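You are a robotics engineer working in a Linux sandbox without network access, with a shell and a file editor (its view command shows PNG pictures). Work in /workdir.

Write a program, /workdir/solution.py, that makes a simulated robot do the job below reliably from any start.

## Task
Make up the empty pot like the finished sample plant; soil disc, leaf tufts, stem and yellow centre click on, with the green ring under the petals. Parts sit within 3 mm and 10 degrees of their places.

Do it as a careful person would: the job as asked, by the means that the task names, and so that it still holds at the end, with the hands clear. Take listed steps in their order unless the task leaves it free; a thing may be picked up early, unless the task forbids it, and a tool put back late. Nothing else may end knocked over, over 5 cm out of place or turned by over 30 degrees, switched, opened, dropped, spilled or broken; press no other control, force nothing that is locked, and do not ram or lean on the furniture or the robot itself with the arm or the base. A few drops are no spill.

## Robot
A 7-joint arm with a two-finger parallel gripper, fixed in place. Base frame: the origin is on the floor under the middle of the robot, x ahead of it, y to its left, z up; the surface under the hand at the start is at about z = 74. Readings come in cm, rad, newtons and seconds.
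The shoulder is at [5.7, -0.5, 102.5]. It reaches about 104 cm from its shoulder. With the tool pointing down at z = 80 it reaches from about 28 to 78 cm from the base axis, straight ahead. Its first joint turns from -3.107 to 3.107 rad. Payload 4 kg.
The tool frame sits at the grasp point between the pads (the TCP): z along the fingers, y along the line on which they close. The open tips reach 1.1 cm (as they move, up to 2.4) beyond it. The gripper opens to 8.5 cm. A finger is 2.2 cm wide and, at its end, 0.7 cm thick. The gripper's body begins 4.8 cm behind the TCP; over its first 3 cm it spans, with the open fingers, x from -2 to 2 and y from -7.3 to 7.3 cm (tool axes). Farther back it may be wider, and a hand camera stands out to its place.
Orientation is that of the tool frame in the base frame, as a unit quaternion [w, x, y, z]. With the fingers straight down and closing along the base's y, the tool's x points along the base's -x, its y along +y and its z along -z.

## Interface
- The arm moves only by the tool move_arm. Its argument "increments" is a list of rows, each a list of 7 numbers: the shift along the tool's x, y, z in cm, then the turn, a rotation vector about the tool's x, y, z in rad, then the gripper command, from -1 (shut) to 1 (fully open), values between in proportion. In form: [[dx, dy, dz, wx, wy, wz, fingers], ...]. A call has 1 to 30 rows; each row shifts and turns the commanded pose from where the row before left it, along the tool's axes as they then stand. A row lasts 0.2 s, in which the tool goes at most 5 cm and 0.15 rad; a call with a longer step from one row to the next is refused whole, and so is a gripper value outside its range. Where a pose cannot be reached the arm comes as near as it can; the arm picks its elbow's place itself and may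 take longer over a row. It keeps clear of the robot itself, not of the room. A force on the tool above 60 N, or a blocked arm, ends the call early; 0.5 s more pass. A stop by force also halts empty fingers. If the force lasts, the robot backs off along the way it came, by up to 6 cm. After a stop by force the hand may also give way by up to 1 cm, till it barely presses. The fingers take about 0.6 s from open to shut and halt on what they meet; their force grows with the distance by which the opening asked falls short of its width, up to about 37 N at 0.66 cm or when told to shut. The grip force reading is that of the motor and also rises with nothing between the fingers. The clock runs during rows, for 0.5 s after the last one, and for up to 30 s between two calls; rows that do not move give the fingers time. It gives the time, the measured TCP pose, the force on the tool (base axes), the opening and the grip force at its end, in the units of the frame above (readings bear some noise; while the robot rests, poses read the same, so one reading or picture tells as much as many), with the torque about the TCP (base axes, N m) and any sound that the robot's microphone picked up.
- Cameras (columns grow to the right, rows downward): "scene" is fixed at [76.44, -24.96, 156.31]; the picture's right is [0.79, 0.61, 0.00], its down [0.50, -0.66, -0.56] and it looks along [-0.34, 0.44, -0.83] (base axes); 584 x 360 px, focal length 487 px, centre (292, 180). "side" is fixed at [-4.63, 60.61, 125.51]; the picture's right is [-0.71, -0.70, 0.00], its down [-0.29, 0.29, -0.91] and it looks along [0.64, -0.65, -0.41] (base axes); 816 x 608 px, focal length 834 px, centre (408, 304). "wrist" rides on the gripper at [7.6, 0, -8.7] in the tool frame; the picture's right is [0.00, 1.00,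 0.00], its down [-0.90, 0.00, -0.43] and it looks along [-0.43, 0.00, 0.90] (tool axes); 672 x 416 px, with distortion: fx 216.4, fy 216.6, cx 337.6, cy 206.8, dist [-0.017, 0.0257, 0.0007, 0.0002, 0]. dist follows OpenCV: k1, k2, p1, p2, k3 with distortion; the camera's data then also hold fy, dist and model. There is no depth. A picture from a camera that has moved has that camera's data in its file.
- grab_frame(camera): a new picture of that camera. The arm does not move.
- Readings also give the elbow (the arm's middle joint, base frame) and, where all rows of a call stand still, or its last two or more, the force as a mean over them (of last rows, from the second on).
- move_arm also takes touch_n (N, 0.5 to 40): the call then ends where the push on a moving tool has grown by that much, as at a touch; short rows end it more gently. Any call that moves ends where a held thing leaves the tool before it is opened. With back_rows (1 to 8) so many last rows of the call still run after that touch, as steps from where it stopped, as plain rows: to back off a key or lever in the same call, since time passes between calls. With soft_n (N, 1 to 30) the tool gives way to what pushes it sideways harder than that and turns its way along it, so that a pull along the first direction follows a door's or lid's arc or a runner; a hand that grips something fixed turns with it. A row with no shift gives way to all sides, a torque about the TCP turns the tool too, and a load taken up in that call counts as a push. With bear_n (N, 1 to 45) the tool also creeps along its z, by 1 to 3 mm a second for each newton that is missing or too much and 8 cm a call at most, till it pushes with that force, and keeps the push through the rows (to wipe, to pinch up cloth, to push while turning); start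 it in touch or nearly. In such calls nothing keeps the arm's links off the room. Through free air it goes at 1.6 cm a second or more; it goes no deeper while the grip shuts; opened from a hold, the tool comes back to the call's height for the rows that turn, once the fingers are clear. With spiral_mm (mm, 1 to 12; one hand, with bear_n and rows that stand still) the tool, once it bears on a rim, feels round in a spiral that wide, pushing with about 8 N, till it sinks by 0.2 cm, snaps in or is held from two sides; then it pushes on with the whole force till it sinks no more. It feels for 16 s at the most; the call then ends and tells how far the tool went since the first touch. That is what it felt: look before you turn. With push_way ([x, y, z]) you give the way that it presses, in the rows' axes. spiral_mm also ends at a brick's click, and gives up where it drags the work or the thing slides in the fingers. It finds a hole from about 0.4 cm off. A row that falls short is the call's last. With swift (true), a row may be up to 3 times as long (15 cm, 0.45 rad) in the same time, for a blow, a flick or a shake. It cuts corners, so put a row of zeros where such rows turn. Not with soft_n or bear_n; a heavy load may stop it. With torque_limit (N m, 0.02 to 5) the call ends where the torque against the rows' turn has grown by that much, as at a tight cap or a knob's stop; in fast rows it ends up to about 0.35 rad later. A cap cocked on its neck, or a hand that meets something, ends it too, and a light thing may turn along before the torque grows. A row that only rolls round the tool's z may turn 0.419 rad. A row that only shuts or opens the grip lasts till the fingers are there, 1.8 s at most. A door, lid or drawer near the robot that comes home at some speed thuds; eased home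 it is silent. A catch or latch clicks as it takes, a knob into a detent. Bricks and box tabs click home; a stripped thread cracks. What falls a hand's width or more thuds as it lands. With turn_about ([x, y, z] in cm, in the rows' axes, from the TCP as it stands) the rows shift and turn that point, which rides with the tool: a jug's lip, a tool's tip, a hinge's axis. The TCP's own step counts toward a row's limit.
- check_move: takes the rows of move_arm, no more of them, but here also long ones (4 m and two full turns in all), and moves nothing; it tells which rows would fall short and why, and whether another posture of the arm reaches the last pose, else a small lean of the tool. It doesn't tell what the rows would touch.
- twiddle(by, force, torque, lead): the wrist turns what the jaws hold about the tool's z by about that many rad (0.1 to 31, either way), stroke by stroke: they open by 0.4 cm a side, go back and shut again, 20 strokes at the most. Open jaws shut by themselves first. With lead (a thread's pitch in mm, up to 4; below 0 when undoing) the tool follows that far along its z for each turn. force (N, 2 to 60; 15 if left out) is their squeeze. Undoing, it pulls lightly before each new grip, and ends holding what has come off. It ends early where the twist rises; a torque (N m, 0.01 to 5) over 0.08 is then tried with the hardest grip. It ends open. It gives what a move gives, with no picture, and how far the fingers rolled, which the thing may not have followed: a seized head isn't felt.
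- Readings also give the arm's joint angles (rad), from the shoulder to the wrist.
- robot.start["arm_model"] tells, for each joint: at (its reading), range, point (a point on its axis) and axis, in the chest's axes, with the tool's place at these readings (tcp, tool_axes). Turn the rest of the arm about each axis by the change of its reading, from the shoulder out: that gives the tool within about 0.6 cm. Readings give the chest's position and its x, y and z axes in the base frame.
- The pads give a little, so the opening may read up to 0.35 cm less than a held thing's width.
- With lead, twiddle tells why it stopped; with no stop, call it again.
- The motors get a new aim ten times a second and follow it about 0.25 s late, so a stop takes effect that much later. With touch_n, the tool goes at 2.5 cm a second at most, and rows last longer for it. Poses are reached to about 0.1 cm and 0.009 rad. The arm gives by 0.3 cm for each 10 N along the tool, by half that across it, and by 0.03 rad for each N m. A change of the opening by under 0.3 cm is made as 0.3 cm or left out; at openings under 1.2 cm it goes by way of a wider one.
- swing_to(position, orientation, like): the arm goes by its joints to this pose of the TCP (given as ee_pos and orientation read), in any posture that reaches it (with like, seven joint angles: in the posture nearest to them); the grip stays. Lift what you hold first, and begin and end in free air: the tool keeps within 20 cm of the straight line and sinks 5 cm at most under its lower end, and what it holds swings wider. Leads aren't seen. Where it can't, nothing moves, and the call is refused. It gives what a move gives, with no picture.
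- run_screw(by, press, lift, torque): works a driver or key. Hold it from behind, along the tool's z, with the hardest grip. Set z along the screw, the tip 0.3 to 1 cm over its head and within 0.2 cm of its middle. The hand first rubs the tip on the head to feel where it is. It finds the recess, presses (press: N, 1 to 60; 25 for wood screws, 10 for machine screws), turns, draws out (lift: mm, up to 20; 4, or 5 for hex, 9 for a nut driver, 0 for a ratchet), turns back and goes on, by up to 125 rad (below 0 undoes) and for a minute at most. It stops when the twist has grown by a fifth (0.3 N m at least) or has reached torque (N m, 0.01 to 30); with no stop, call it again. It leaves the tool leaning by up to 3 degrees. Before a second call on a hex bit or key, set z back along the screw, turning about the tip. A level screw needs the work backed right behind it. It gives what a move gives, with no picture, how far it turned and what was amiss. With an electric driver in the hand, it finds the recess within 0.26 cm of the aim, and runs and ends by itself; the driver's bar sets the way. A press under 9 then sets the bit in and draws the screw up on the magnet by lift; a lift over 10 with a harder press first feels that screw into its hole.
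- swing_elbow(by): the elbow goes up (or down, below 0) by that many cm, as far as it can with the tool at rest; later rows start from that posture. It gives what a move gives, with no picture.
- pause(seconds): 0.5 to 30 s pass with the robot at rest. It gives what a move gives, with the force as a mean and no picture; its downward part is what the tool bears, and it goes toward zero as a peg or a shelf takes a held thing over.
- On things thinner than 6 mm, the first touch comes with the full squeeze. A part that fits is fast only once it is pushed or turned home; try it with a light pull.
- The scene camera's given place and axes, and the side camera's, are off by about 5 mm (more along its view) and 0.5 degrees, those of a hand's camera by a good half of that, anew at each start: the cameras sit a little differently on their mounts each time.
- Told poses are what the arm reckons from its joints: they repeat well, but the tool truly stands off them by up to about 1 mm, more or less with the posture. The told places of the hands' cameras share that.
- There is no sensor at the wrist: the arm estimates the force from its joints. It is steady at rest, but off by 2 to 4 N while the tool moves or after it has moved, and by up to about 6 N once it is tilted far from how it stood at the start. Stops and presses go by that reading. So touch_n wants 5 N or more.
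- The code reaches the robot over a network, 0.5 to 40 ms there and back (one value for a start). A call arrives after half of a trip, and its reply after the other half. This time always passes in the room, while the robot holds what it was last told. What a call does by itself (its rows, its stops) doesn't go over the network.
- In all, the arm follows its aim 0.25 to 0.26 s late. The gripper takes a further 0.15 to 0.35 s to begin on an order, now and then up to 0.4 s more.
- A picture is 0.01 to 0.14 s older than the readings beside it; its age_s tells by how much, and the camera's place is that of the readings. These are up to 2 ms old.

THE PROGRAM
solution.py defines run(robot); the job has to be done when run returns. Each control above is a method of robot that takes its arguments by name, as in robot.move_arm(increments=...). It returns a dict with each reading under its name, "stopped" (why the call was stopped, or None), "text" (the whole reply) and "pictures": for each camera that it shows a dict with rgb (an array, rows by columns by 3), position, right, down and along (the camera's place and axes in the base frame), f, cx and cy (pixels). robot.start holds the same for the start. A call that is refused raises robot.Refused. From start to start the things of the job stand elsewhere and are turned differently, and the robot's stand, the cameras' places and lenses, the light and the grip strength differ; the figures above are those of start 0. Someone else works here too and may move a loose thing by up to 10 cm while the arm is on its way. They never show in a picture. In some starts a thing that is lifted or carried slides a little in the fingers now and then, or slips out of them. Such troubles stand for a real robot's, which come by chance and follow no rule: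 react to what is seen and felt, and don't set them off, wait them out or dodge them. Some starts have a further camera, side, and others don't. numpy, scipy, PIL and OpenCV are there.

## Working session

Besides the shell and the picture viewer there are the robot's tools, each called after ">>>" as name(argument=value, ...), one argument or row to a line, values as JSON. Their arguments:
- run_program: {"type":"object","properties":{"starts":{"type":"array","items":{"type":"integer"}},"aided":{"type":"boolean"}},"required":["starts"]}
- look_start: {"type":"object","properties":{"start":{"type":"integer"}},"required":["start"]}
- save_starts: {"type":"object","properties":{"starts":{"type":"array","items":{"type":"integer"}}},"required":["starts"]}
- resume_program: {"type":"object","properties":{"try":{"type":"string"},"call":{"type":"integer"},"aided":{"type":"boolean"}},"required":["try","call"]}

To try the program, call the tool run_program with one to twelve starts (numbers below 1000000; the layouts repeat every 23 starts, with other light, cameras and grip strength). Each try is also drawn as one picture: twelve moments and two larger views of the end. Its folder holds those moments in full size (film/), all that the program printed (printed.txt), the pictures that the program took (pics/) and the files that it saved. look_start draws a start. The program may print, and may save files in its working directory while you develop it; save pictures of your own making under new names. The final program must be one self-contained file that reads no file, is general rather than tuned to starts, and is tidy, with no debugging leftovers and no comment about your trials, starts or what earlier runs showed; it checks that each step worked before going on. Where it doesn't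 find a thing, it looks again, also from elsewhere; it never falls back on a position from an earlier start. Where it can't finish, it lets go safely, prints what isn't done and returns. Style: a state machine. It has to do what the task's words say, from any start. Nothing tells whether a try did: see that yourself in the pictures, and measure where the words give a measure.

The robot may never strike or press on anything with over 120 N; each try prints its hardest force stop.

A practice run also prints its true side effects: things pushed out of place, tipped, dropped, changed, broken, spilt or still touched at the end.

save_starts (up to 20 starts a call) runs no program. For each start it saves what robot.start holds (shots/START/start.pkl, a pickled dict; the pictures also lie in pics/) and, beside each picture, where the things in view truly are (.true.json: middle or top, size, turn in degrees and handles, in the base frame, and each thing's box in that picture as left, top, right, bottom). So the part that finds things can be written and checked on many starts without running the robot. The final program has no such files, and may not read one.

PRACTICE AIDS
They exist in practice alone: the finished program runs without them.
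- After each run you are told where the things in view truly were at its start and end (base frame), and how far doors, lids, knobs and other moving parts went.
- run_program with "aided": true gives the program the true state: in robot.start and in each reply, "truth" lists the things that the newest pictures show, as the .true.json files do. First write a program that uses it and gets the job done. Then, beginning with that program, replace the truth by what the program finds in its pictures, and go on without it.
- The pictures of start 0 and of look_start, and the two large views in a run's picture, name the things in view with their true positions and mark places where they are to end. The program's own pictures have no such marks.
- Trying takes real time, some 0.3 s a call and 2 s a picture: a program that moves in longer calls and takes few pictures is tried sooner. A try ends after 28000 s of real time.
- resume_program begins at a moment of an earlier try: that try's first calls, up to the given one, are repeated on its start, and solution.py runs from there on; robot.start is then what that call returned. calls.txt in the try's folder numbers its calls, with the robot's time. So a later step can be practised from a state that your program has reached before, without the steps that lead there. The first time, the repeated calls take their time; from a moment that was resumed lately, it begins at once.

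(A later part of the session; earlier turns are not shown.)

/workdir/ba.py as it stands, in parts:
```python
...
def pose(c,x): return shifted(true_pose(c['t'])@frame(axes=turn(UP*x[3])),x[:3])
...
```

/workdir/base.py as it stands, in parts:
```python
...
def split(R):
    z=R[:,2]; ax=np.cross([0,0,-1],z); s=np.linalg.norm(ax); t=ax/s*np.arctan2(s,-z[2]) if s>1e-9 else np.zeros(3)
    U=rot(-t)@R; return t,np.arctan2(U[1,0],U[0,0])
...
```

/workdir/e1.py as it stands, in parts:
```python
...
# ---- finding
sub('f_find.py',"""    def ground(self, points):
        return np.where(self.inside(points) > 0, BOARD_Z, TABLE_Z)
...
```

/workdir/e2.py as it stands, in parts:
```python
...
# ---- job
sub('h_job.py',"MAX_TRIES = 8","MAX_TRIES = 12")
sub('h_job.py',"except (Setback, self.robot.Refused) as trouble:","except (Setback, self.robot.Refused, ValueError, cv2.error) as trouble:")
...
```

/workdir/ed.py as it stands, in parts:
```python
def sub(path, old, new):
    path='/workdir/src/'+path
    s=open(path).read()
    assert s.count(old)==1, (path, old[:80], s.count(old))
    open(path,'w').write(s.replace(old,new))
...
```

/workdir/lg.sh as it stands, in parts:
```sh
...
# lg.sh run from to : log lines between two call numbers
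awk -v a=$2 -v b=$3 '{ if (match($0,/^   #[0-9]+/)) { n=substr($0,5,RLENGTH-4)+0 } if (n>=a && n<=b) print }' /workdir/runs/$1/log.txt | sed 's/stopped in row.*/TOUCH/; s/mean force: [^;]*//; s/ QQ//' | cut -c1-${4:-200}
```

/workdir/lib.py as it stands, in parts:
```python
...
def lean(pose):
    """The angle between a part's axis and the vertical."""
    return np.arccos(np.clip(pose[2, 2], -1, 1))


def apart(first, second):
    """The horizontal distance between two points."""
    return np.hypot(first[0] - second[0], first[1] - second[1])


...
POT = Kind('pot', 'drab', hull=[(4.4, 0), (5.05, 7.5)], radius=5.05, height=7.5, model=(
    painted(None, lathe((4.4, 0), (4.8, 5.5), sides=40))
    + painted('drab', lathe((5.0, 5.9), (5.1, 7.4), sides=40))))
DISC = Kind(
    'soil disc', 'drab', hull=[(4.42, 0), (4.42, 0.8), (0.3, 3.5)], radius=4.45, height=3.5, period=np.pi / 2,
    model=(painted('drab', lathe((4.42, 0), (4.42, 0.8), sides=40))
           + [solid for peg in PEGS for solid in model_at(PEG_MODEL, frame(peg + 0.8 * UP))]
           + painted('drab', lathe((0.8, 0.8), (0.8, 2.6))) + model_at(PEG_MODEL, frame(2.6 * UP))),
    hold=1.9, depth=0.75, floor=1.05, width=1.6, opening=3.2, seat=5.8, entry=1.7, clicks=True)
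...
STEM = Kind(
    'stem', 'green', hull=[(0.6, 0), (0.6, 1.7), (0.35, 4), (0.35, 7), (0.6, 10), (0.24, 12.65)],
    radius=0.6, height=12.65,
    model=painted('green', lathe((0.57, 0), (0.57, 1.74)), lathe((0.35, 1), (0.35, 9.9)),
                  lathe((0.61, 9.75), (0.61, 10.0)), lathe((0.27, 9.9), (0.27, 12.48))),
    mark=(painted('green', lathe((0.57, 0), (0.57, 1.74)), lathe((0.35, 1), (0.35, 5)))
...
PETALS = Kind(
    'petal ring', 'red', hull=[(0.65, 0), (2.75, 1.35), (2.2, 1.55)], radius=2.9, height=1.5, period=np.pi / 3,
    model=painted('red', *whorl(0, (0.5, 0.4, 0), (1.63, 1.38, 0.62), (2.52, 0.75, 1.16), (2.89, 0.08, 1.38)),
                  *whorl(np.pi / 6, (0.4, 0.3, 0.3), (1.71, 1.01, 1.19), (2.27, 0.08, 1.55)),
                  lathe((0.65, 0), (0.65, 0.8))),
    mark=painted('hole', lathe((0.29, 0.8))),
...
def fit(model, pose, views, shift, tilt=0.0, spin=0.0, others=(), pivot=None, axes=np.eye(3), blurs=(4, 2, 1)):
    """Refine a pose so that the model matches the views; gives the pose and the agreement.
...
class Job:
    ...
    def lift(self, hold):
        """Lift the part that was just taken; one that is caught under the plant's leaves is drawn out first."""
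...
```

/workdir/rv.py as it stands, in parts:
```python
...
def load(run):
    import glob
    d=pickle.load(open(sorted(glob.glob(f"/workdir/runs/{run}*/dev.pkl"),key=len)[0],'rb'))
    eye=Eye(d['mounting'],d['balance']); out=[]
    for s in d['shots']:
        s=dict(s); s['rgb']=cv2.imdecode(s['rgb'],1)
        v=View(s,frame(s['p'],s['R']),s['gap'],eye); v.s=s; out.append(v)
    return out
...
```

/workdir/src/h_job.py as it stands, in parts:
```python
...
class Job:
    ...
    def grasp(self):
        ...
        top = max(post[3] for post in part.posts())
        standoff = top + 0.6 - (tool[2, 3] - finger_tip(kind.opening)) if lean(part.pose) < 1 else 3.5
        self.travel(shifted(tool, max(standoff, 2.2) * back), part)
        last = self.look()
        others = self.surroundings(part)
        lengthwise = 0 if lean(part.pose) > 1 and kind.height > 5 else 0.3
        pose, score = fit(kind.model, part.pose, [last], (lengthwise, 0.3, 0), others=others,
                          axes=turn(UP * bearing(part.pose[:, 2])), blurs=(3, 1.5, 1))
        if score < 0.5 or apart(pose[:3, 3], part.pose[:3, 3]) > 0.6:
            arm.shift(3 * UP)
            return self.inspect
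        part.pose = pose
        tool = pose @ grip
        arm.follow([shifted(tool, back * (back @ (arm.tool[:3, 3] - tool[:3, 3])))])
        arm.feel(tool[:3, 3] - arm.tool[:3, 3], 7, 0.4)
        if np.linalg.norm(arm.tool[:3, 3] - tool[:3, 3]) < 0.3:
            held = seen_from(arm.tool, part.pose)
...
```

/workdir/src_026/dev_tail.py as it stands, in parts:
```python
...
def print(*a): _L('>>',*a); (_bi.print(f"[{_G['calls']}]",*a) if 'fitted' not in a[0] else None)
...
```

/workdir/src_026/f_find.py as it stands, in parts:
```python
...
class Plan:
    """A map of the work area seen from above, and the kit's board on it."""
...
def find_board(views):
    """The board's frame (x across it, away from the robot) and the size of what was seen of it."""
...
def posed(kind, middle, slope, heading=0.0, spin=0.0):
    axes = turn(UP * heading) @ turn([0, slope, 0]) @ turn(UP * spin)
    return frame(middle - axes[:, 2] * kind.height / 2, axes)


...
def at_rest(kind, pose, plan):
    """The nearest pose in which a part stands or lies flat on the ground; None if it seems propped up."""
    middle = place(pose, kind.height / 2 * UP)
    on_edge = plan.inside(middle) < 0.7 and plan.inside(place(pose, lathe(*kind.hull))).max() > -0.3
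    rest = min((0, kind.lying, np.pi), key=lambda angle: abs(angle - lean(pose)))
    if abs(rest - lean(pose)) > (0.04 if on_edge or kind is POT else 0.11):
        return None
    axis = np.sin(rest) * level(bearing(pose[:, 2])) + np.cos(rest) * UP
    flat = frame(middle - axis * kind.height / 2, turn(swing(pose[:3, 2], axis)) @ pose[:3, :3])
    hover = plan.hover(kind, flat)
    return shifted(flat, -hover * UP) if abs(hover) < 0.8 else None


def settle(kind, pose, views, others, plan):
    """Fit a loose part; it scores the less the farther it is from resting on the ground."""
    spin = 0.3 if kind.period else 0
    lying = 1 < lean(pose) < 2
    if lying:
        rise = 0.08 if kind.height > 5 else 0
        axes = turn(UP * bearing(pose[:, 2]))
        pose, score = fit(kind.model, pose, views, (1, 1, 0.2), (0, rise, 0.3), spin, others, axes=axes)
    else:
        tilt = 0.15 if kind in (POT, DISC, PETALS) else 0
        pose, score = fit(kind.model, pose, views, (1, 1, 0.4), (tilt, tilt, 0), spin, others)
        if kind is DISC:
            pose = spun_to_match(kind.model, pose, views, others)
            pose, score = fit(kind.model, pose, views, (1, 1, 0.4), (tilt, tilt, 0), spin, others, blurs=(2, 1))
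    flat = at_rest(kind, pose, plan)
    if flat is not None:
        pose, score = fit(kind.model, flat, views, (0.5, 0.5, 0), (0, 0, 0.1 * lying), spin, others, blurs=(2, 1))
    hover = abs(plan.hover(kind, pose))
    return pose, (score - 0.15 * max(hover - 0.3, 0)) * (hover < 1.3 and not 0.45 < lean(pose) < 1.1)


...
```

>>> resume_program(
  try="runs/026_start14",
  call=70,
  aided=true,
)

```text
start 14: the program ran to its end; ended at 684 s after 345 calls; force stops 0; side effects: none; picture: runs/028_start14/film.png
truly, at the start (base frame, cm): empty flower pot middle [56.3, 12.9, 78.6], turned -4.0 degrees; sepal ring middle [59.6, 27.2, 75.4], turned 124.0 degrees; petal ring middle [47.5, -2.9, 74.8], turned -3.0 degrees; soil disc middle [38.6, 23.6, 75.7], turned 6.0 degrees; leaf tuft middle [66.7, 11.3, 78.7], turned 129.0 degrees; leaf tuft middle [72.9, 28.7, 78.7], turned -89.0 degrees; leaf tuft middle [66.7, 32.2, 78.7], turned -127.0 degrees; leaf tuft middle [63.0, 41.1, 78.7], turned 87.0 degrees; flower stem middle [67.9, -1.5, 81.2], turned -90.0 degrees; flower centre middle [70.5, 1.4, 75.8], turned 119.0 degrees; plant kit board middle [68.9, 9.0, 74.8], turned -90.0 degrees
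truly, at the end (base frame, cm): empty flower pot middle [56.3, 12.9, 78.6], turned -5.0 degrees; sepal ring middle [56.3, 12.9, 93.8], turned 122.0 degrees; petal ring middle [56.3, 12.9, 95.1], turned 14.0 degrees; soil disc middle [56.3, 12.9, 82.5], turned 13.0 degrees; leaf tuft middle [57.8, 15.4, 85.4], turned 100.0 degrees; leaf tuft middle [53.8, 14.5, 85.4], turned 37.0 degrees; leaf tuft middle [58.8, 11.3, 85.4], turned -174.0 degrees; leaf tuft middle [54.7, 10.4, 85.4], turned -64.0 degrees; flower stem middle [56.3, 12.9, 89.6], turned -77.0 degrees; flower centre middle [56.3, 12.9, 96.1], turned 118.0 degrees
[345] the plant is made up
clock 684.2 calls 345 cpu 58
```

>>> resume_program(
  try="runs/026_start15",
  call=367,
  aided=true,
)

```text
start 15: the program ran to its end; ended at 950 s after 186 calls; force stops 0; side effects: none; picture: runs/029_start15/film.png
truly, at the start (base frame, cm): empty flower pot middle [59.4, -1.0, 78.6], turned -90.0 degrees; sepal ring middle [39.2, -2.6, 74.5], turned -51.0 degrees; petal ring middle [56.3, -17.2, 75.7], turned -26.0 degrees; soil disc middle [45.9, 11.2, 76.4], turned 172.0 degrees; leaf tuft middle [69.3, -11.4, 78.7], turned -69.0 degrees; leaf tuft middle [66.9, 11.6, 78.7], turned -47.0 degrees; leaf tuft middle [67.5, 23.7, 78.7], turned -46.0 degrees; leaf tuft middle [50.7, 29.9, 78.7], turned -154.0 degrees; flower stem middle [62.9, -11.5, 81.2], turned -90.0 degrees; flower centre middle [63.9, -23.2, 75.8], turned -137.0 degrees
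truly, at the end (base frame, cm): empty flower pot middle [59.4, -1.0, 78.6], turned -90.0 degrees; sepal ring middle [34.8, -3.9, 74.5], turned -126.0 degrees; petal ring middle [56.3, -17.2, 75.7], turned -26.0 degrees; soil disc middle [59.4, -1.0, 82.5], turned 179.0 degrees; leaf tuft middle [61.5, -3.1, 85.4], turned -100.0 degrees; leaf tuft middle [61.6, 1.0, 85.4], turned 121.0 degrees; leaf tuft middle [57.4, 1.1, 85.4], turned 64.0 degrees; leaf tuft middle [57.3, -3.0, 85.4], turned -43.0 degrees; flower stem middle [41.7, 25.0, 80.3], turned 21.0 degrees; flower centre middle [63.9, -23.2, 75.8], turned -137.0 degrees
[185] not done: stem, green ring, petal ring, yellow centre
clock 949.8 calls 186 cpu 47
```

```bash
cd /workdir && grep -v "pic [0-9]*$" runs/029_start15/log.txt | sed 's/stopped in row.*/TOUCH/; s/mean force: [^;]*//; s/ q=\[[^]]*\]//' | cut -c1-150 | sed -n 20,120p
```

```text
    pot [59.49 -0.98 78.65] lean 0 h0 err [0.09 0.02 0.05] tilt 0
    petal ring [ 56.45 -17.13  75.65] lean 0 h-114 err [ 0.15  0.07 -0.05] tilt 0
    green ring [34.87 -3.83 74.5 ] lean 0 h0 err [0.07 0.07 0.  ] tilt 0
    yellow centre [ 64.04 -23.21  75.78] lean 0 h0 err [ 0.14 -0.01 -0.02] tilt 0
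    stem [64.13 -0.33 82.77] lean 84 h25 err [ 0.13  0.07 -0.03] tilt 84
    cpu 30.2
== choose  t=724.8 call=31
== inspect stem t=724.8 call=31
   #32 19r  [61.17, 5.63, 92.2] F[-1.7, 0.2, 1.2] g8.51  
   #34 9r  [55.16, -0.25, 92.29] F[-0.8, 0.2, 0.2] g8.51  
   #36 9r  [61.03, -6.4, 92.23] F[-2.1, 0.4, -0.5] g8.51  
    stem [64.   -0.38 82.79] lean 84 h25 err [-0.    0.02 -0.01] tilt 84
== grasp stem t=753.7 call=37
   #38 1r  [61.04, -6.4, 92.27] F[-0.9, 1.2, 0.3] g2.83  
   #39 11r  [67.34, 1.17, 87.48] F[-0.5, 0.4, 2.2] g2.83  
      fit n=4 v=1 score 0.80 moved [-0.02  0.04  0.  ] rot [0. 0. 0.]
   #41 1r  [67.34, 1.28, 87.49] F[0.2, -0.3, 1.3] g2.83  
   #42 9r {'touch_n': 7} [67.37, 1.2, 83.89] F[-1.1, -0.4, 0.6] g2.83  
   #43 1r  [67.32, 1.25, 83.9] F[-1.1, -0.4, 2.2] g1.15  
   #44 1r  [67.32, 1.25, 83.9] F[-0.9, -0.4, 2.3] g1.15  
   #45 18r {'touch_n': 7} [73.75, 4.29, 85.03] F[-0.4, 0.2, 1.4] g1.15  out of reach, approached as far as the arm can: row 16 (row 16: joint 4 at its
   #46 4r {'touch_n': 25} [73.65, 4.28, 86.51] F[0.6, -1.2, -0.1] g1.15  
   #47 3r  [73.64, 4.28, 86.6] F[-0.2, -1.2, -0.5] g1.15  out of reach, approached as far as the arm can: row 1 (row 1: joint 4 at its end (1 is at th
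    held [-9.58  0.03  3.41] [ 0.96 -0.   -0.27] stem [70.28  2.71 85.44] lean 83 h25 err [-0.02  0.01  0.04] tilt 83
== lay_flat stem t=769.8 call=47
   #48 30r  [42.22, 24.58, 86.66] F[0.1, 0.2, -1.2] g1.15  
   #49 14r {'touch_n': 5} [42.15, 24.57, 84.37] F[0.2, 0.8, 1.9] g1.15  TOUCH
   #50 1r  [42.16, 24.56, 84.48] F[0.2, 1.4, 1.3] g1.15  
   #51 1r  [42.16, 24.56, 84.49] F[0.3, 1.4, 1.3] g2.83  
   #52 2r  [42.21, 24.57, 90.24] F[2.0, 2.0, -0.8] g2.83  
== inspect stem t=782.9 call=52
   #53 28r  [36.47, 28.28, 92.74] F[-0.4, 0.4, 0.2] g2.83  
   #55 10r  [42.52, 17.89, 92.66] F[-0.1, 1.2, -0.1] g2.83  
    stem [41.51 25.3  80.33] lean 0 h0 err [-0.19  0.3   0.03] tilt 6
== grasp stem t=791.7 call=56
   #57 9r  [41.48, 25.28, 89.54] F[1.0, 0.6, 3.5] g2.83  
      fit n=4 v=1 score 0.42 moved [-0.03 -0.04  0.  ] rot [0. 0. 0.]
   #59 2r  [41.52, 25.32, 92.59] F[0.1, -1.2, 0.1] g2.83  
== inspect stem t=795.5 call=59
   #60 8r  [35.96, 29.06, 92.59] F[1.0, -1.1, 0.8] g2.83  
   #62 11r  [41.86, 18.59, 92.7] F[-0.1, 0.3, 0.8] g2.83  
    stem [41.47 25.3  80.33] lean 0 h0 err [-0.23  0.3   0.03] tilt 6
== grasp stem t=800.5 call=63
   #64 8r  [41.42, 25.28, 89.61] F[1.0, 0.0, 1.5] g2.83  
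      fit n=4 v=1 score 0.41 moved [ 0.01 -0.01  0.  ] rot [0. 0. 0.]
   #66 2r  [41.46, 25.27, 92.63] F[-0.2, -1.4, -0.9] g2.83  
== inspect stem t=804.0 call=66
   #67 8r  [35.84, 29.0, 92.63] F[0.6, 0.4, -0.6] g2.83  
   #69 11r  [41.89, 18.6, 92.63] F[-1.1, 1.8, 1.2] g2.83  
    stem [41.49 25.3  80.33] lean 0 h0 err [-0.21  0.3   0.03] tilt 6
== grasp stem t=808.9 call=70
   #71 8r  [41.49, 25.29, 89.57] F[-1.2, 0.5, 2.0] g2.83  
      fit n=4 v=1 score 0.41 moved [ 0.02 -0.04  0.  ] rot [0. 0. 0.]
   #73 2r  [41.51, 25.24, 92.58] F[-0.5, 2.1, 1.3] g2.83  
== inspect stem t=812.4 call=73
   #74 8r  [35.81, 29.06, 92.69] F[-0.6, -0.1, 1.2] g2.83  
   #76 11r  [41.93, 18.51, 92.52] F[-0.7, 0.3, -0.7] g2.83  
    stem [41.5  25.31 80.33] lean 0 h0 err [-0.2   0.31  0.03] tilt 6
== grasp stem t=817.3 call=77
   #78 8r  [41.55, 25.31, 89.56] F[-1.5, 0.6, 0.1] g2.83  
      fit n=4 v=1 score 0.41 moved [-0.   -0.02  0.  ] rot [0. 0. 0.]
   #80 2r  [41.51, 25.33, 92.62] F[1.0, -0.3, 1.6] g2.83  
== inspect stem t=821.1 call=80
   #81 8r  [35.9, 29.03, 92.67] F[0.3, 0.2, 0.5] g2.83  
   #83 11r  [41.9, 18.54, 92.64] F[-0.7, 0.7, -0.7] g2.83  
    stem [41.47 25.3  80.33] lean 0 h0 err [-0.23  0.3   0.03] tilt 6
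== grasp stem t=826.1 call=84
   #85 8r  [41.45, 25.36, 89.51] F[0.9, -0.6, 2.0] g2.83  
      fit n=4 v=1 score 0.42 moved [ 0.04 -0.05  0.  ] rot [0. 0. 0.]
   #87 2r  [41.45, 25.38, 92.57] F[-0.5, 0.8, -0.5] g2.83  
== inspect stem t=829.6 call=87
   #88 8r  [35.9, 28.98, 92.6] F[0.6, -1.1, 1.6] g2.83  
   #90 10r  [41.79, 18.61, 92.57] F[-1.4, 1.2, 0.9] g2.83  
    stem [41.47 25.31 80.33] lean 0 h0 err [-0.23  0.31  0.03] tilt 6
== grasp stem t=834.3 call=91
   #92 8r  [41.48, 25.32, 89.57] F[0.1, 1.4, 0.1] g2.83  
      fit n=4 v=1 score 0.41 moved [ 0.02 -0.05  0.  ] rot [0. 0. 0.]
   #94 2r  [41.49, 25.34, 92.55] F[-0.5, 0.5, -0.1] g2.83  
== inspect stem t=838.1 call=94
   #95 8r  [35.84, 28.97, 92.73] F[0.6, -1.6, 0.8] g2.83  
   #97 10r  [41.93, 18.63, 92.6] F[-0.7, 1.1, 0.2] g2.83  
    stem [41.49 25.29 80.33] lean 0 h0 err [-0.21  0.29  0.03] tilt 6
== grasp stem t=842.9 call=98
   #99 8r  [41.51, 25.36, 89.61] F[-0.9, 0.2, 1.0] g2.83  
      fit n=4 v=1 score 0.41 moved [-0.01 -0.01  0.  ] rot [0. 0. 0.]
   #101 2r  [41.46, 25.35, 92.57] F[-2.0, -0.1, 0.5] g2.83  
== inspect stem t=846.4 call=101
   #102 8r  [35.94, 28.92, 92.62] F[1.9, 0.5, 1.5] g2.83  
   #104 10r  [41.84, 18.55, 92.7] F[-1.3, 0.0, -0.3] g2.83  
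    stem [41.48 25.33 80.33] lean 0 h0 err [-0.22  0.33  0.03] tilt 6
== grasp stem t=851.1 call=105
   #106 8r  [41.43, 25.35, 89.53] F[-0.2, 0.7, 0.5] g2.83  
      fit n=4 v=1 score 0.42 moved [ 0.04 -0.06  0.  ] rot [0. 0. 0.]
   #108 2r  [41.44, 25.38, 92.61] F[-1.7, 0.0, 0.8] g2.83  
== inspect stem t=854.6 call=108
   #109 8r  [35.93, 28.97, 92.61] F[-0.1, 1.1, 1.0] g2.83  
   #111 10r  [41.8, 18.64, 92.6] F[-1.3, 1.0, 1.1] g2.83  
    stem [41.46 25.31 80.33] lean 0 h0 err [-0.24  0.31  0.03] tilt 6
== grasp stem t=859.3 call=112
   #113 8r  [41.46, 25.24, 89.52] F[-0.1, -0.2, 0.1] g2.83  
      fit n=4 v=1 score 0.41 moved [ 0.03 -0.05  0.  ] rot [0. 0. 0.]
```

```bash
cd /workdir && grep -v "pic [0-9]*$" runs/028_start14/log.txt | sed 's/stopped in row.*/TOUCH/; s/mean force: [^;]*//; s/ q=\[[^]]*\]//' | cut -c1-150 | grep -v "^   #" | sed -n 1,45p
```

```text
== find_work  t=0 call=0
seated 1
== survey  t=137.9 call=3
    pot [56.15 12.87 78.65] lean 0 h0 err [-0.15 -0.03  0.05] tilt 0
    petal ring [47.4  -2.89 74.75] lean 0 h138 err [-0.1   0.01 -0.05] tilt 0
    green ring [59.47 27.18 75.4 ] lean 0 h0 err [-0.13 -0.02  0.  ] tilt 0
    stem [67.78 -1.53 81.23] lean 0 h0 err [-0.12 -0.03  0.03] tilt 0
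    leaf tuft [66.63 32.2  78.75] lean 0 h0 err [-0.07  0.    0.05] tilt 0
    leaf tuft [72.81 28.7  78.75] lean 0 h0 err [-0.09  0.    0.05] tilt 0
    leaf tuft [62.93 41.06 78.75] lean 0 h0 err [-0.07 -0.04  0.05] tilt 0
    yellow centre [70.38  1.35 75.78] lean 0 h0 err [-0.12 -0.05 -0.02] tilt 0
    leaf tuft [58.75 10.33 83.12] lean 91 h-177 err [-0.15 -0.07 -0.08] tilt 91
    cpu 41.3
== choose  t=206.2 call=31
== inspect leaf tuft t=206.2 call=31
    leaf tuft [58.9  10.32 83.29] lean 87 h-177 err [ 0.   -0.08  0.09] tilt 91
== grasp leaf tuft t=240.7 call=37
      fit n=3 v=1 score 0.83 moved [-0.  0.  0.] rot [0. 0. 0.]
    held [ 0.69 -0.    1.56] [-0.97  0.    0.23] leaf tuft [58.9  10.3  91.22] lean 87 h-177 err [-0.    0.    0.02] tilt 90
== lay_flat leaf tuft t=252.8 call=46
== inspect leaf tuft t=267.3 call=53
    leaf tuft [41.41 11.63 75.25] lean 80 h-46 err [-0.09  0.13  0.05] tilt 79
== grasp leaf tuft t=278.0 call=59
      fit n=3 v=1 score 0.82 moved [-0.06 -0.06  0.  ] rot [0. 0. 0.]
    held [-5.46  0.02  3.5 ] [ 0.93 -0.   -0.36] leaf tuft [41.36 11.53 79.29] lean 80 h-46 err [-0.14  0.13 -0.01] tilt 79
== lay_flat leaf tuft t=289.8 call=67
== inspect leaf tuft t=300.5 call=72
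    leaf tuft [42.66 17.71 75.25] lean 80 h-108 err [ 0.06  0.11 -0.05] tilt 80
== grasp leaf tuft t=308.9 call=76
      fit n=3 v=1 score 0.68 moved [-0.15  0.05  0.  ] rot [0. 0. 0.]
    held [-3.77  0.    5.86] [ 0.64 -0.   -0.77] leaf tuft [42.61 17.72 79.31] lean 80 h-108 err [ 0.11  0.02 -0.09] tilt 79
== lay_flat leaf tuft t=323.1 call=84
== inspect leaf tuft t=334.4 call=89
    leaf tuft [43.97 19.27 77.85] lean 0 h0 err [-0.03 -0.03  0.05] tilt 0
== grasp leaf tuft t=357.4 call=95
      fit n=3 v=1 score 0.70 moved [0.14 0.08 0.  ] rot [0. 0. 0.]
    held [ 0.11 -0.01  7.21] [-0.  0. -1.] leaf tuft [44.13 19.39 81.86] lean 0 h-150 err [0.23 0.09 0.06] tilt 0
== aim leaf tuft t=367.2 call=103
      fit n=9 v=1 score 0.95 moved [0.13 0.15 0.  ] rot [ 0.    0.   -0.61]
      fit n=1 v=1 score 0.52 moved [-0.04 -0.03  0.  ] rot [0. 0. 0.]
      fit n=2 v=1 score 0.81 moved [-0.08 -0.16  0.  ] rot [-1.59  0.73 -0.  ]
    held [-0.07  0.01  7.21] [ 0.03 -0.   -1.  ] leaf tuft [57.59 15.14 90.17] lean 2 h67 err [0.09 0.04 0.07] tilt 0
    seat [57.77 15.45 81.5 ] vs pot [-0.04 -0.03  0.  ] pot [56.29 13.02 78.65] lean 0 h0 err [-0.01  0.12  0.05] tilt 0
== insert leaf tuft t=370.5 call=105
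== release leaf tuft t=386.8 call=119
```

```bash
cd /workdir && cat > /tmp/e.py <<'E'
from ed import *
sub('f_find.py','tilt = 0.15 if kind in (POT, DISC, PETALS) else 0','tilt = 0.15 if kind in (POT, DISC, STEM, PETALS) else 0')
sub('f_find.py','''    if abs(rest - lean(pose)) > (0.04 if on_edge or kind is POT else 0.11):''','''    if abs(rest - lean(pose)) > (0.04 if on_edge or kind is POT else 0.06 if kind is STEM else 0.11):''')
sub('h_job.py','if score < 0.5 or apart(pose[:3, 3], part.pose[:3, 3]) > 0.6:','if score < (0.5 if self.grasps < 3 else 0.3) or apart(pose[:3, 3], part.pose[:3, 3]) > 0.6:')
E
python3 /tmp/e.py && python3 build.py resume && cat > t18.py <<'E'
from rv import *
import glob
# stem lean estimates in close views of many runs
for run in ['029_start15']+[g.split('/')[-1] for g in sorted(glob.glob('runs/02[57]_*'))]:
    allv=load(run); sv=[v for v in allv if v.s['tag']=='survey'][:6]
    plan=Plan(find_board(sv)[0],(-45,-55),(35,60),0.3)
    vs=[v for v in allv if v.s['tag']=='inspect' and v.s['kind']=='stem']
    groups=[]
    for v in vs:
        if groups and v.s['call']-groups[-1][-1].s['call']<=2: groups[-1].append(v)
        else: groups.append([v])
    out=[]
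    for g in groups[:3]:
        t=[t for t in g[0].s['truth'] if t['name']=='flower stem']
        if not t or t[0]['tilt']>20: continue
        t=t[0]; pose=posed(STEM,np.array(t['centre']),0)
        p,s=fit(STEM.model,pose,g,(1,1,.4),(.15,.15,0)); q,s2=settle(STEM,pose,g,[],plan)
        out.append(f"true {t['tilt']} fit {np.degrees(lean(p)):.1f} settled {np.degrees(lean(q)):.1f} s {s2:.2f}")
    print(run,out)
E
python3 t18.py
```

```text
029_start15 ['true 6 fit 5.5 settled 5.5 s 0.78', 'true 6 fit 5.5 settled 5.5 s 0.75']
025_start10 ['true 0 fit 0.3 settled 0.0 s 0.84']
025_start16 ['true 0 fit 0.1 settled 0.0 s 0.87']
025_start19 ['true 0 fit 0.3 settled 0.0 s 0.86', 'true 0 fit 0.6 settled 0.0 s 0.82']
025_start3 ['true 0 fit 0.4 settled 0.0 s 0.85', 'true 0 fit 0.8 settled 0.0 s 0.84']
025_start5 ['true 0 fit 0.0 settled 0.0 s 0.88']
025_start6 ['true 0 fit 0.2 settled 0.0 s 0.85', 'true 0 fit 0.2 settled 0.0 s 0.86']
027_start11 ['true 0 fit 0.4 settled 0.0 s 0.86', 'true 0 fit 0.2 settled 0.0 s 0.90']
027_start14 ['true 0 fit 0.4 settled 0.0 s 0.87']
027_start15 ['true 0 fit 0.1 settled 0.0 s 0.89']
027_start22 ['true 18 fit 17.7 settled 17.7 s 0.88', 'true 0 fit 0.3 settled 0.0 s 0.70']
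027_start4 ['true 0 fit 0.1 settled 0.0 s 0.89', 'true 0 fit 0.2 settled 0.0 s 0.74']
027_start8 ['true 0 fit 0.5 settled 0.0 s 0.75']
```

>>> resume_program(
  try="runs/026_start15",
  call=367,
  aided=true,
)

```text
start 15: the program ran to its end; ended at 938 s after 169 calls; force stops 0; side effects: none; picture: runs/030_start15/film.png
truly, at the start (base frame, cm): empty flower pot middle [59.4, -1.0, 78.6], turned -90.0 degrees; sepal ring middle [39.2, -2.6, 74.5], turned -51.0 degrees; petal ring middle [56.3, -17.2, 75.7], turned -26.0 degrees; soil disc middle [45.9, 11.2, 76.4], turned 172.0 degrees; leaf tuft middle [69.3, -11.4, 78.7], turned -69.0 degrees; leaf tuft middle [66.9, 11.6, 78.7], turned -47.0 degrees; leaf tuft middle [67.5, 23.7, 78.7], turned -46.0 degrees; leaf tuft middle [50.7, 29.9, 78.7], turned -154.0 degrees; flower stem middle [62.9, -11.5, 81.2], turned -90.0 degrees; flower centre middle [63.9, -23.2, 75.8], turned -137.0 degrees
truly, at the end (base frame, cm): empty flower pot middle [59.4, -1.0, 78.6], turned -90.0 degrees; sepal ring middle [59.5, -1.0, 93.8], turned -111.0 degrees; petal ring middle [59.5, -1.0, 95.1], turned -63.0 degrees; soil disc middle [59.4, -1.0, 82.5], turned 179.0 degrees; leaf tuft middle [61.5, -3.1, 85.4], turned -100.0 degrees; leaf tuft middle [61.6, 1.0, 85.4], turned 121.0 degrees; leaf tuft middle [57.4, 1.1, 85.4], turned 64.0 degrees; leaf tuft middle [57.3, -3.0, 85.4], turned -43.0 degrees; flower stem middle [59.4, -1.0, 89.6], turned 148.0 degrees; flower centre middle [59.4, -1.0, 96.1], turned -140.0 degrees; plant kit board middle [63.9, -1.0, 74.8], turned -90.0 degrees
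[169] the plant is made up
clock 937.7 calls 169 cpu 38
```

>>> resume_program(
  try="runs/026_start8",
  call=100,
  aided=true,
)

```text
start 8: the program ran to its end; ended at 646 s after 307 calls; force stops 0; side effects: none; picture: runs/031_start8/film.png
truly, at the start (base frame, cm): empty flower pot middle [64.0, 5.1, 78.6], turned -90.0 degrees; sepal ring middle [62.6, -6.8, 75.4], turned -69.0 degrees; petal ring middle [50.3, -13.3, 74.8], turned 65.0 degrees; soil disc middle [51.4, 4.8, 76.5], turned -155.0 degrees; leaf tuft middle [74.0, 10.4, 78.7], turned -82.0 degrees; leaf tuft middle [65.1, 21.6, 78.7], turned 82.0 degrees; leaf tuft middle [67.4, 30.6, 78.7], turned -49.0 degrees; leaf tuft middle [53.9, 28.1, 78.7], turned -49.0 degrees; flower stem middle [67.4, -5.4, 81.2], turned -90.0 degrees; flower centre middle [71.9, -15.9, 75.8], turned -146.0 degrees; tennis ball middle [60.8, -25.8, 78.6], turned 90.0 degrees; plant kit board middle [68.5, 5.1, 74.8], turned -90.0 degrees; blue odds dish middle [60.8, -25.8, 76.0], turned -90.0 degrees
truly, at the end (base frame, cm): empty flower pot middle [64.0, 5.1, 78.6], turned -90.0 degrees; sepal ring middle [64.1, 5.2, 93.8], turned -16.0 degrees; petal ring middle [64.1, 5.2, 95.1], turned 63.0 degrees; soil disc middle [64.0, 5.1, 82.5], turned -174.0 degrees; leaf tuft middle [66.3, 3.3, 85.4], turned -137.0 degrees; leaf tuft middle [65.9, 7.4, 85.4], turned -124.0 degrees; leaf tuft middle [61.7, 7.0, 85.4], turned 63.0 degrees; leaf tuft middle [62.2, 2.8, 85.4], turned 151.0 degrees; flower stem middle [64.0, 5.1, 89.6], turned -58.0 degrees; flower centre middle [64.0, 5.1, 96.1], turned -123.0 degrees
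[307] the plant is made up
clock 646.1 calls 307 cpu 59
```

>>> resume_program(
  try="runs/026_start4",
  call=390,
  aided=true,
)

```text
start 4: the program ran to its end; ended at 762 s after 71 calls; force stops 0; side effects: none; picture: runs/032_start4/film.png
truly, at the start (base frame, cm): empty flower pot middle [62.9, 1.8, 78.6], turned 102.0 degrees; sepal ring middle [53.1, 4.5, 74.5], turned 81.0 degrees; petal ring middle [47.1, -5.2, 74.8], turned -151.0 degrees; soil disc middle [59.2, 26.8, 76.6], turned -167.0 degrees; leaf tuft middle [77.5, 8.5, 78.7], turned 94.0 degrees; leaf tuft middle [72.4, 2.5, 78.7], turned 152.0 degrees; leaf tuft middle [69.5, 31.3, 78.7], turned -27.0 degrees; leaf tuft middle [50.7, 13.5, 77.8], turned -41.0 degrees; flower stem middle [72.9, -6.5, 81.2], turned -90.0 degrees; flower centre middle [74.3, -3.6, 75.8], turned -90.0 degrees; plant kit board middle [73.9, 4.0, 74.8], turned -90.0 degrees
truly, at the end (base frame, cm): empty flower pot middle [63.0, 1.8, 78.6], turned 102.0 degrees; sepal ring middle [63.0, 1.9, 93.8], turned -51.0 degrees; petal ring middle [62.9, 1.9, 95.1], turned 176.0 degrees; soil disc middle [63.0, 1.8, 82.5], turned -178.0 degrees; leaf tuft middle [65.0, 4.0, 85.4], turned 141.0 degrees; leaf tuft middle [65.1, -0.2, 85.4], turned 108.0 degrees; leaf tuft middle [60.9, -0.3, 85.4], turned 170.0 degrees; leaf tuft middle [60.8, 3.8, 85.4], turned 172.0 degrees; flower stem middle [63.0, 1.8, 89.6], turned 142.0 degrees; flower centre middle [63.0, 1.8, 96.1], turned -117.0 degrees
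[71] the plant is made up
clock 762.0 calls 71 cpu 9
```

```bash
cd /workdir && ls runs | tail -8 && rm -rf src_032 && cp -r src src_032
python3 build.py && awk 'length>120{print FILENAME":"FNR": "length}' src/[a-z]_*.py; python3 -m pyflakes lib.py 2>&1 | head; cat src/c_vision.py
```

```text
027_start22
027_start4
027_start8
028_start14
029_start15
030_start15
031_start8
032_start4
src/d_parts.py:110: 123
src/f_find.py:82: 123
src/f_find.py:229: 121
src/f_find.py:278: 125
src/h_job.py:361: 125
src/h_job.py:553: 124
python3.13: No module named pyflakes

# ---------------------------------------------------------------- pictures

WOOD_CHROMA = np.array([0.15, -0.50])

# Outlines in the plane (ln R/G, ln B/G) once the wood is balanced, and their edges' softness.
COLOURS = {
    'green': ([(0.0, -0.52), (-0.18, -0.28), (-1.5, -0.28), (-1.5, -2.4), (-0.9, -2.4), (-0.2, -0.95)], 0.05),
    'red': ([(0.48, 0.4), (2.4, 0.4), (2.4, -0.95), (0.8, -0.8), (0.48, -0.55)], 0.10),
    'yellow': ([(0.05, -0.70), (0.5, -0.70), (0.7, -1.2), (0.7, -2.4), (0.05, -2.4)], 0.05),
    'drab': ([(-0.08, 0.02), (0.42, 0.02), (0.42, -0.42), (0.1, -0.37), (-0.08, -0.22)], 0.02),
    'lime': ([(0.0, -0.75), (0.0, -2.8), (-0.6, -2.8), (-0.2, -0.95)], 0.03),
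    'blue': ([(-0.1, 0.06), (-0.1, 0.95), (-1.5, 0.95), (-1.5, 0.06)], 0.04),
    'board': ([(-0.075, -0.04), (-0.27, -0.04), (-0.27, -0.25), (-0.075, -0.27)], 0.015),
    'wood': ([(0.05, -0.39), (0.28, -0.39), (0.28, -0.68), (0.05, -0.68)], 0.02),
}


def colour_table(outline, softness):
    table = np.zeros((400, 450), np.float32)
    cv2.fillPoly(table, [np.int32(np.round((np.array(outline) + [2, 3]) * 100))], 1)
    return cv2.GaussianBlur(table, (0, 0), softness * 100)


COLOUR_TABLES = {name: colour_table(*entry) for name, entry in COLOURS.items()}


def chroma(rgb):
    logs = np.log(cv2.GaussianBlur(rgb.astype(np.float32), (0, 0), 0.7) + 4)
    return logs[..., [0, 2]] - logs[..., [1]]


def white_balance(rgb):
    """The shift of chroma that gives the table's wood its usual colour."""
    pixels = chroma(rgb)[rgb[..., 1] > 40]
    wood = np.array([0.12, -0.40])
    for reach in (0.2, 0.12, 0.08, 0.08):
        near = pixels[np.all(np.abs(pixels - wood) < [0.7 * reach, reach], axis=1)]
        if len(near):
            wood = np.median(near, axis=0)
    return WOOD_CHROMA - wood


def sharpen_yellow(colour_map, tint):
    """Redraw each small patch with its edge halfway to its surroundings, and without the gaps of gloss."""
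    redrawn, blueness = np.zeros_like(colour_map), np.exp(tint[..., 1])
    for contour in cv2.findContours(np.uint8(colour_map > 0.7), cv2.RETR_EXTERNAL, cv2.CHAIN_APPROX_SIMPLE)[0]:
        if 15 < cv2.contourArea(cv2.convexHull(contour)) < 2500:
            core = cv2.fillConvexPoly(np.zeros(colour_map.shape, np.uint8), cv2.convexHull(contour), 1)
            near, around = (cv2.dilate(core, disk(radius)) > 0 for radius in (2, 5))
            edge = (np.median(blueness[core > 0]) + np.median(blueness[around & ~near])) / 2
            fill(redrawn, np.argwhere(core | near & (blueness < edge) & (np.abs(tint[..., 0] - 0.3) < 0.3))[:, ::-1], 1)
    return redrawn


def disk(radius):
    return cv2.getStructuringElement(cv2.MORPH_ELLIPSE, (2 * radius + 1, 2 * radius + 1))


@dataclass
class Eye:
    """What has been learnt of the wrist camera: its true mounting and its colour cast."""
    mounting: np.ndarray = field(default_factory=lambda: np.eye(4))
    balance: np.ndarray = None


class View:
    """An undistorted wrist picture, with the pose and opening of the hand that took it."""

    def __init__(self, picture, tool, gap, eye):
        self.tool, self.gap, self.eye = tool, gap, eye
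        self.told = frame(picture['position'],
                          np.array([picture['right'], picture['down'], picture['along']]).T)
        self.lens = np.array([[picture['f'], 0, picture['cx']],
                              [0, picture.get('fy', picture['f']), picture['cy']], [0, 0, 1]])
        distortion = np.array(picture.get('dist', np.zeros(5)), float)
        raw = np.ascontiguousarray(picture['rgb'], np.uint8)
        self.rgb = cv2.undistort(raw, self.lens, distortion)
        self.size = np.array(raw.shape[1::-1])
        self.free = cv2.undistort(np.ones(raw.shape[:2], np.float32), self.lens, distortion)
        hand = self.outline([place(tool, solid) for solid in hand_solids(gap)], 1)
        self.free = np.uint8(self.free > 0.99) * (1 - hand)
        self.load = None
        self.maps = {}

    @property
    def camera(self):
        return self.told @ self.eye.mounting

    def matrix(self, mounting=None):
        camera = self.camera if mounting is None else self.told @ mounting
        return self.lens @ np.linalg.inv(camera)[:3]

    def project(self, points, mounting=None):
        return project(self.matrix(mounting), points)

    def ray(self, pixel):
        return unit(self.camera[:3, :3] @ np.linalg.solve(self.lens, [pixel[0], pixel[1], 1]))

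    def colour(self, name):
        """How much each pixel looks like this colour, from 0 to 1."""
        if name in self.maps:
            return self.maps[name]
        grey = cv2.GaussianBlur(np.float32(self.rgb.max(axis=2)), (0, 0), 0.7) + 4
        if name == 'hole':
            likeness = (0.88 - grey / cv2.morphologyEx(grey, cv2.MORPH_CLOSE, disk(7))) / 0.25
        elif name == 'spot':
            likeness = (0.92 - grey / cv2.erode(grey, disk(5) - np.pad(disk(4), 1))) / 0.15
        else:
            tint = chroma(self.rgb) + self.eye.balance
            likeness = cv2.remap(COLOUR_TABLES[name], np.float32((tint + [2, 3]) * 100), None, cv2.INTER_LINEAR)
            if name == 'yellow':
                likeness = sharpen_yellow(likeness, tint)
        self.maps[name] = np.clip(likeness, 0, 1)
        return self.maps[name]

    def outline(self, solids, margin):
        """A mask of the pixels that these solids cover, widened by a margin in pixels."""
        mask = np.zeros(self.size[::-1], np.uint8)
        matrix = self.matrix()
        for solid in solids:
            if np.max(solid @ matrix[2, :3] + matrix[2, 3]) > 1:
                fill(mask, project(matrix, solid), 1)
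        return cv2.dilate(mask, np.ones((2 * margin + 1, 2 * margin + 1), np.uint8))


def project(matrix, points):
    pixels = np.asarray(points, float) @ matrix[:, :3].T + matrix[:, 3]
    return pixels[..., :2] / np.maximum(pixels[..., 2:], 0.5)


def fill(canvas, pixels, value):
    corners = np.int32(np.round(np.clip(pixels, -20000, 20000) * 16))
    cv2.fillConvexPoly(canvas, cv2.convexHull(corners), value, shift=4)


def sample(image, pixels):
    return map_coordinates(image, [pixels[..., 1], pixels[..., 0]], order=1, mode='nearest')


def mounting_of(vector):
    return frame(vector[:3], turn(vector[3:]))


# Edges of an open finger pad that stand out against the table: ends and number of samples.
PAD_EDGES = [((0.82, 4.4, 1.1), (0.82, 4.8, 1.1), 6),
             ((0.7, 4.265, 1.1), (-0.7, 4.265, 1.1), 12),
             ((-1.1, 4.265, 0.7), (-1.1, 4.265, -2.2), 20)]


def calibrate(views):
    """The camera's true mounting, from the open pads in views with different backgrounds."""
    view = views[0]
    grey = cv2.GaussianBlur(np.mean([v.rgb[..., 0] for v in views], axis=0), (0, 0), 0.7)
    points, normals = [], []
    for side in ([1, 1, 1], [1, -1, 1]):
        middle = view.project(place(view.tool, np.multiply([0, 4.5, -0.5], side)), np.eye(4))
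        for start, end, count in PAD_EDGES:
            edge = place(view.tool, np.linspace(start, end, count) * side)
            pixels = view.project(edge, np.eye(4))
            normal = unit((pixels[-1] - pixels[0])[::-1] * [1, -1])
            points.append(edge)
            normals += [normal * np.sign(normal @ (pixels[0] - middle))] * count
    points, normals = np.vstack(points), np.array(normals)

    def contrast(shift):
        pixels = view.project(points, frame(shift))
        outer, inner = sample(grey, pixels + normals), sample(grey, pixels - normals)
        return np.sum((outer - inner) / (outer + inner + 10))

    across = np.arange(-1, 1.01, 0.08)
    error = np.r_[max(box(across, across, np.arange(-0.9, 0.91, 0.3)), key=contrast), 0, 0, 0]
    offsets = np.arange(-3, 3.01, 0.1)
    for _ in range(3):
        pixels = view.project(points, mounting_of(error))
        steps = [sample(grey, pixels + normals * (t + 1)) - sample(grey, pixels + normals * (t - 1))
                 for t in offsets]
        found = pixels + normals * offsets[np.argmax(steps, axis=0), None]

        def misfit(x):
            off = np.sum((view.project(points, mounting_of(x)) - found) * normals, axis=1)
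            return np.r_[off / 0.5, x[:3] / 0.3, x[3:] / 0.002]

        error = least_squares(misfit, error, loss='soft_l1').x
    return mounting_of(error)
```

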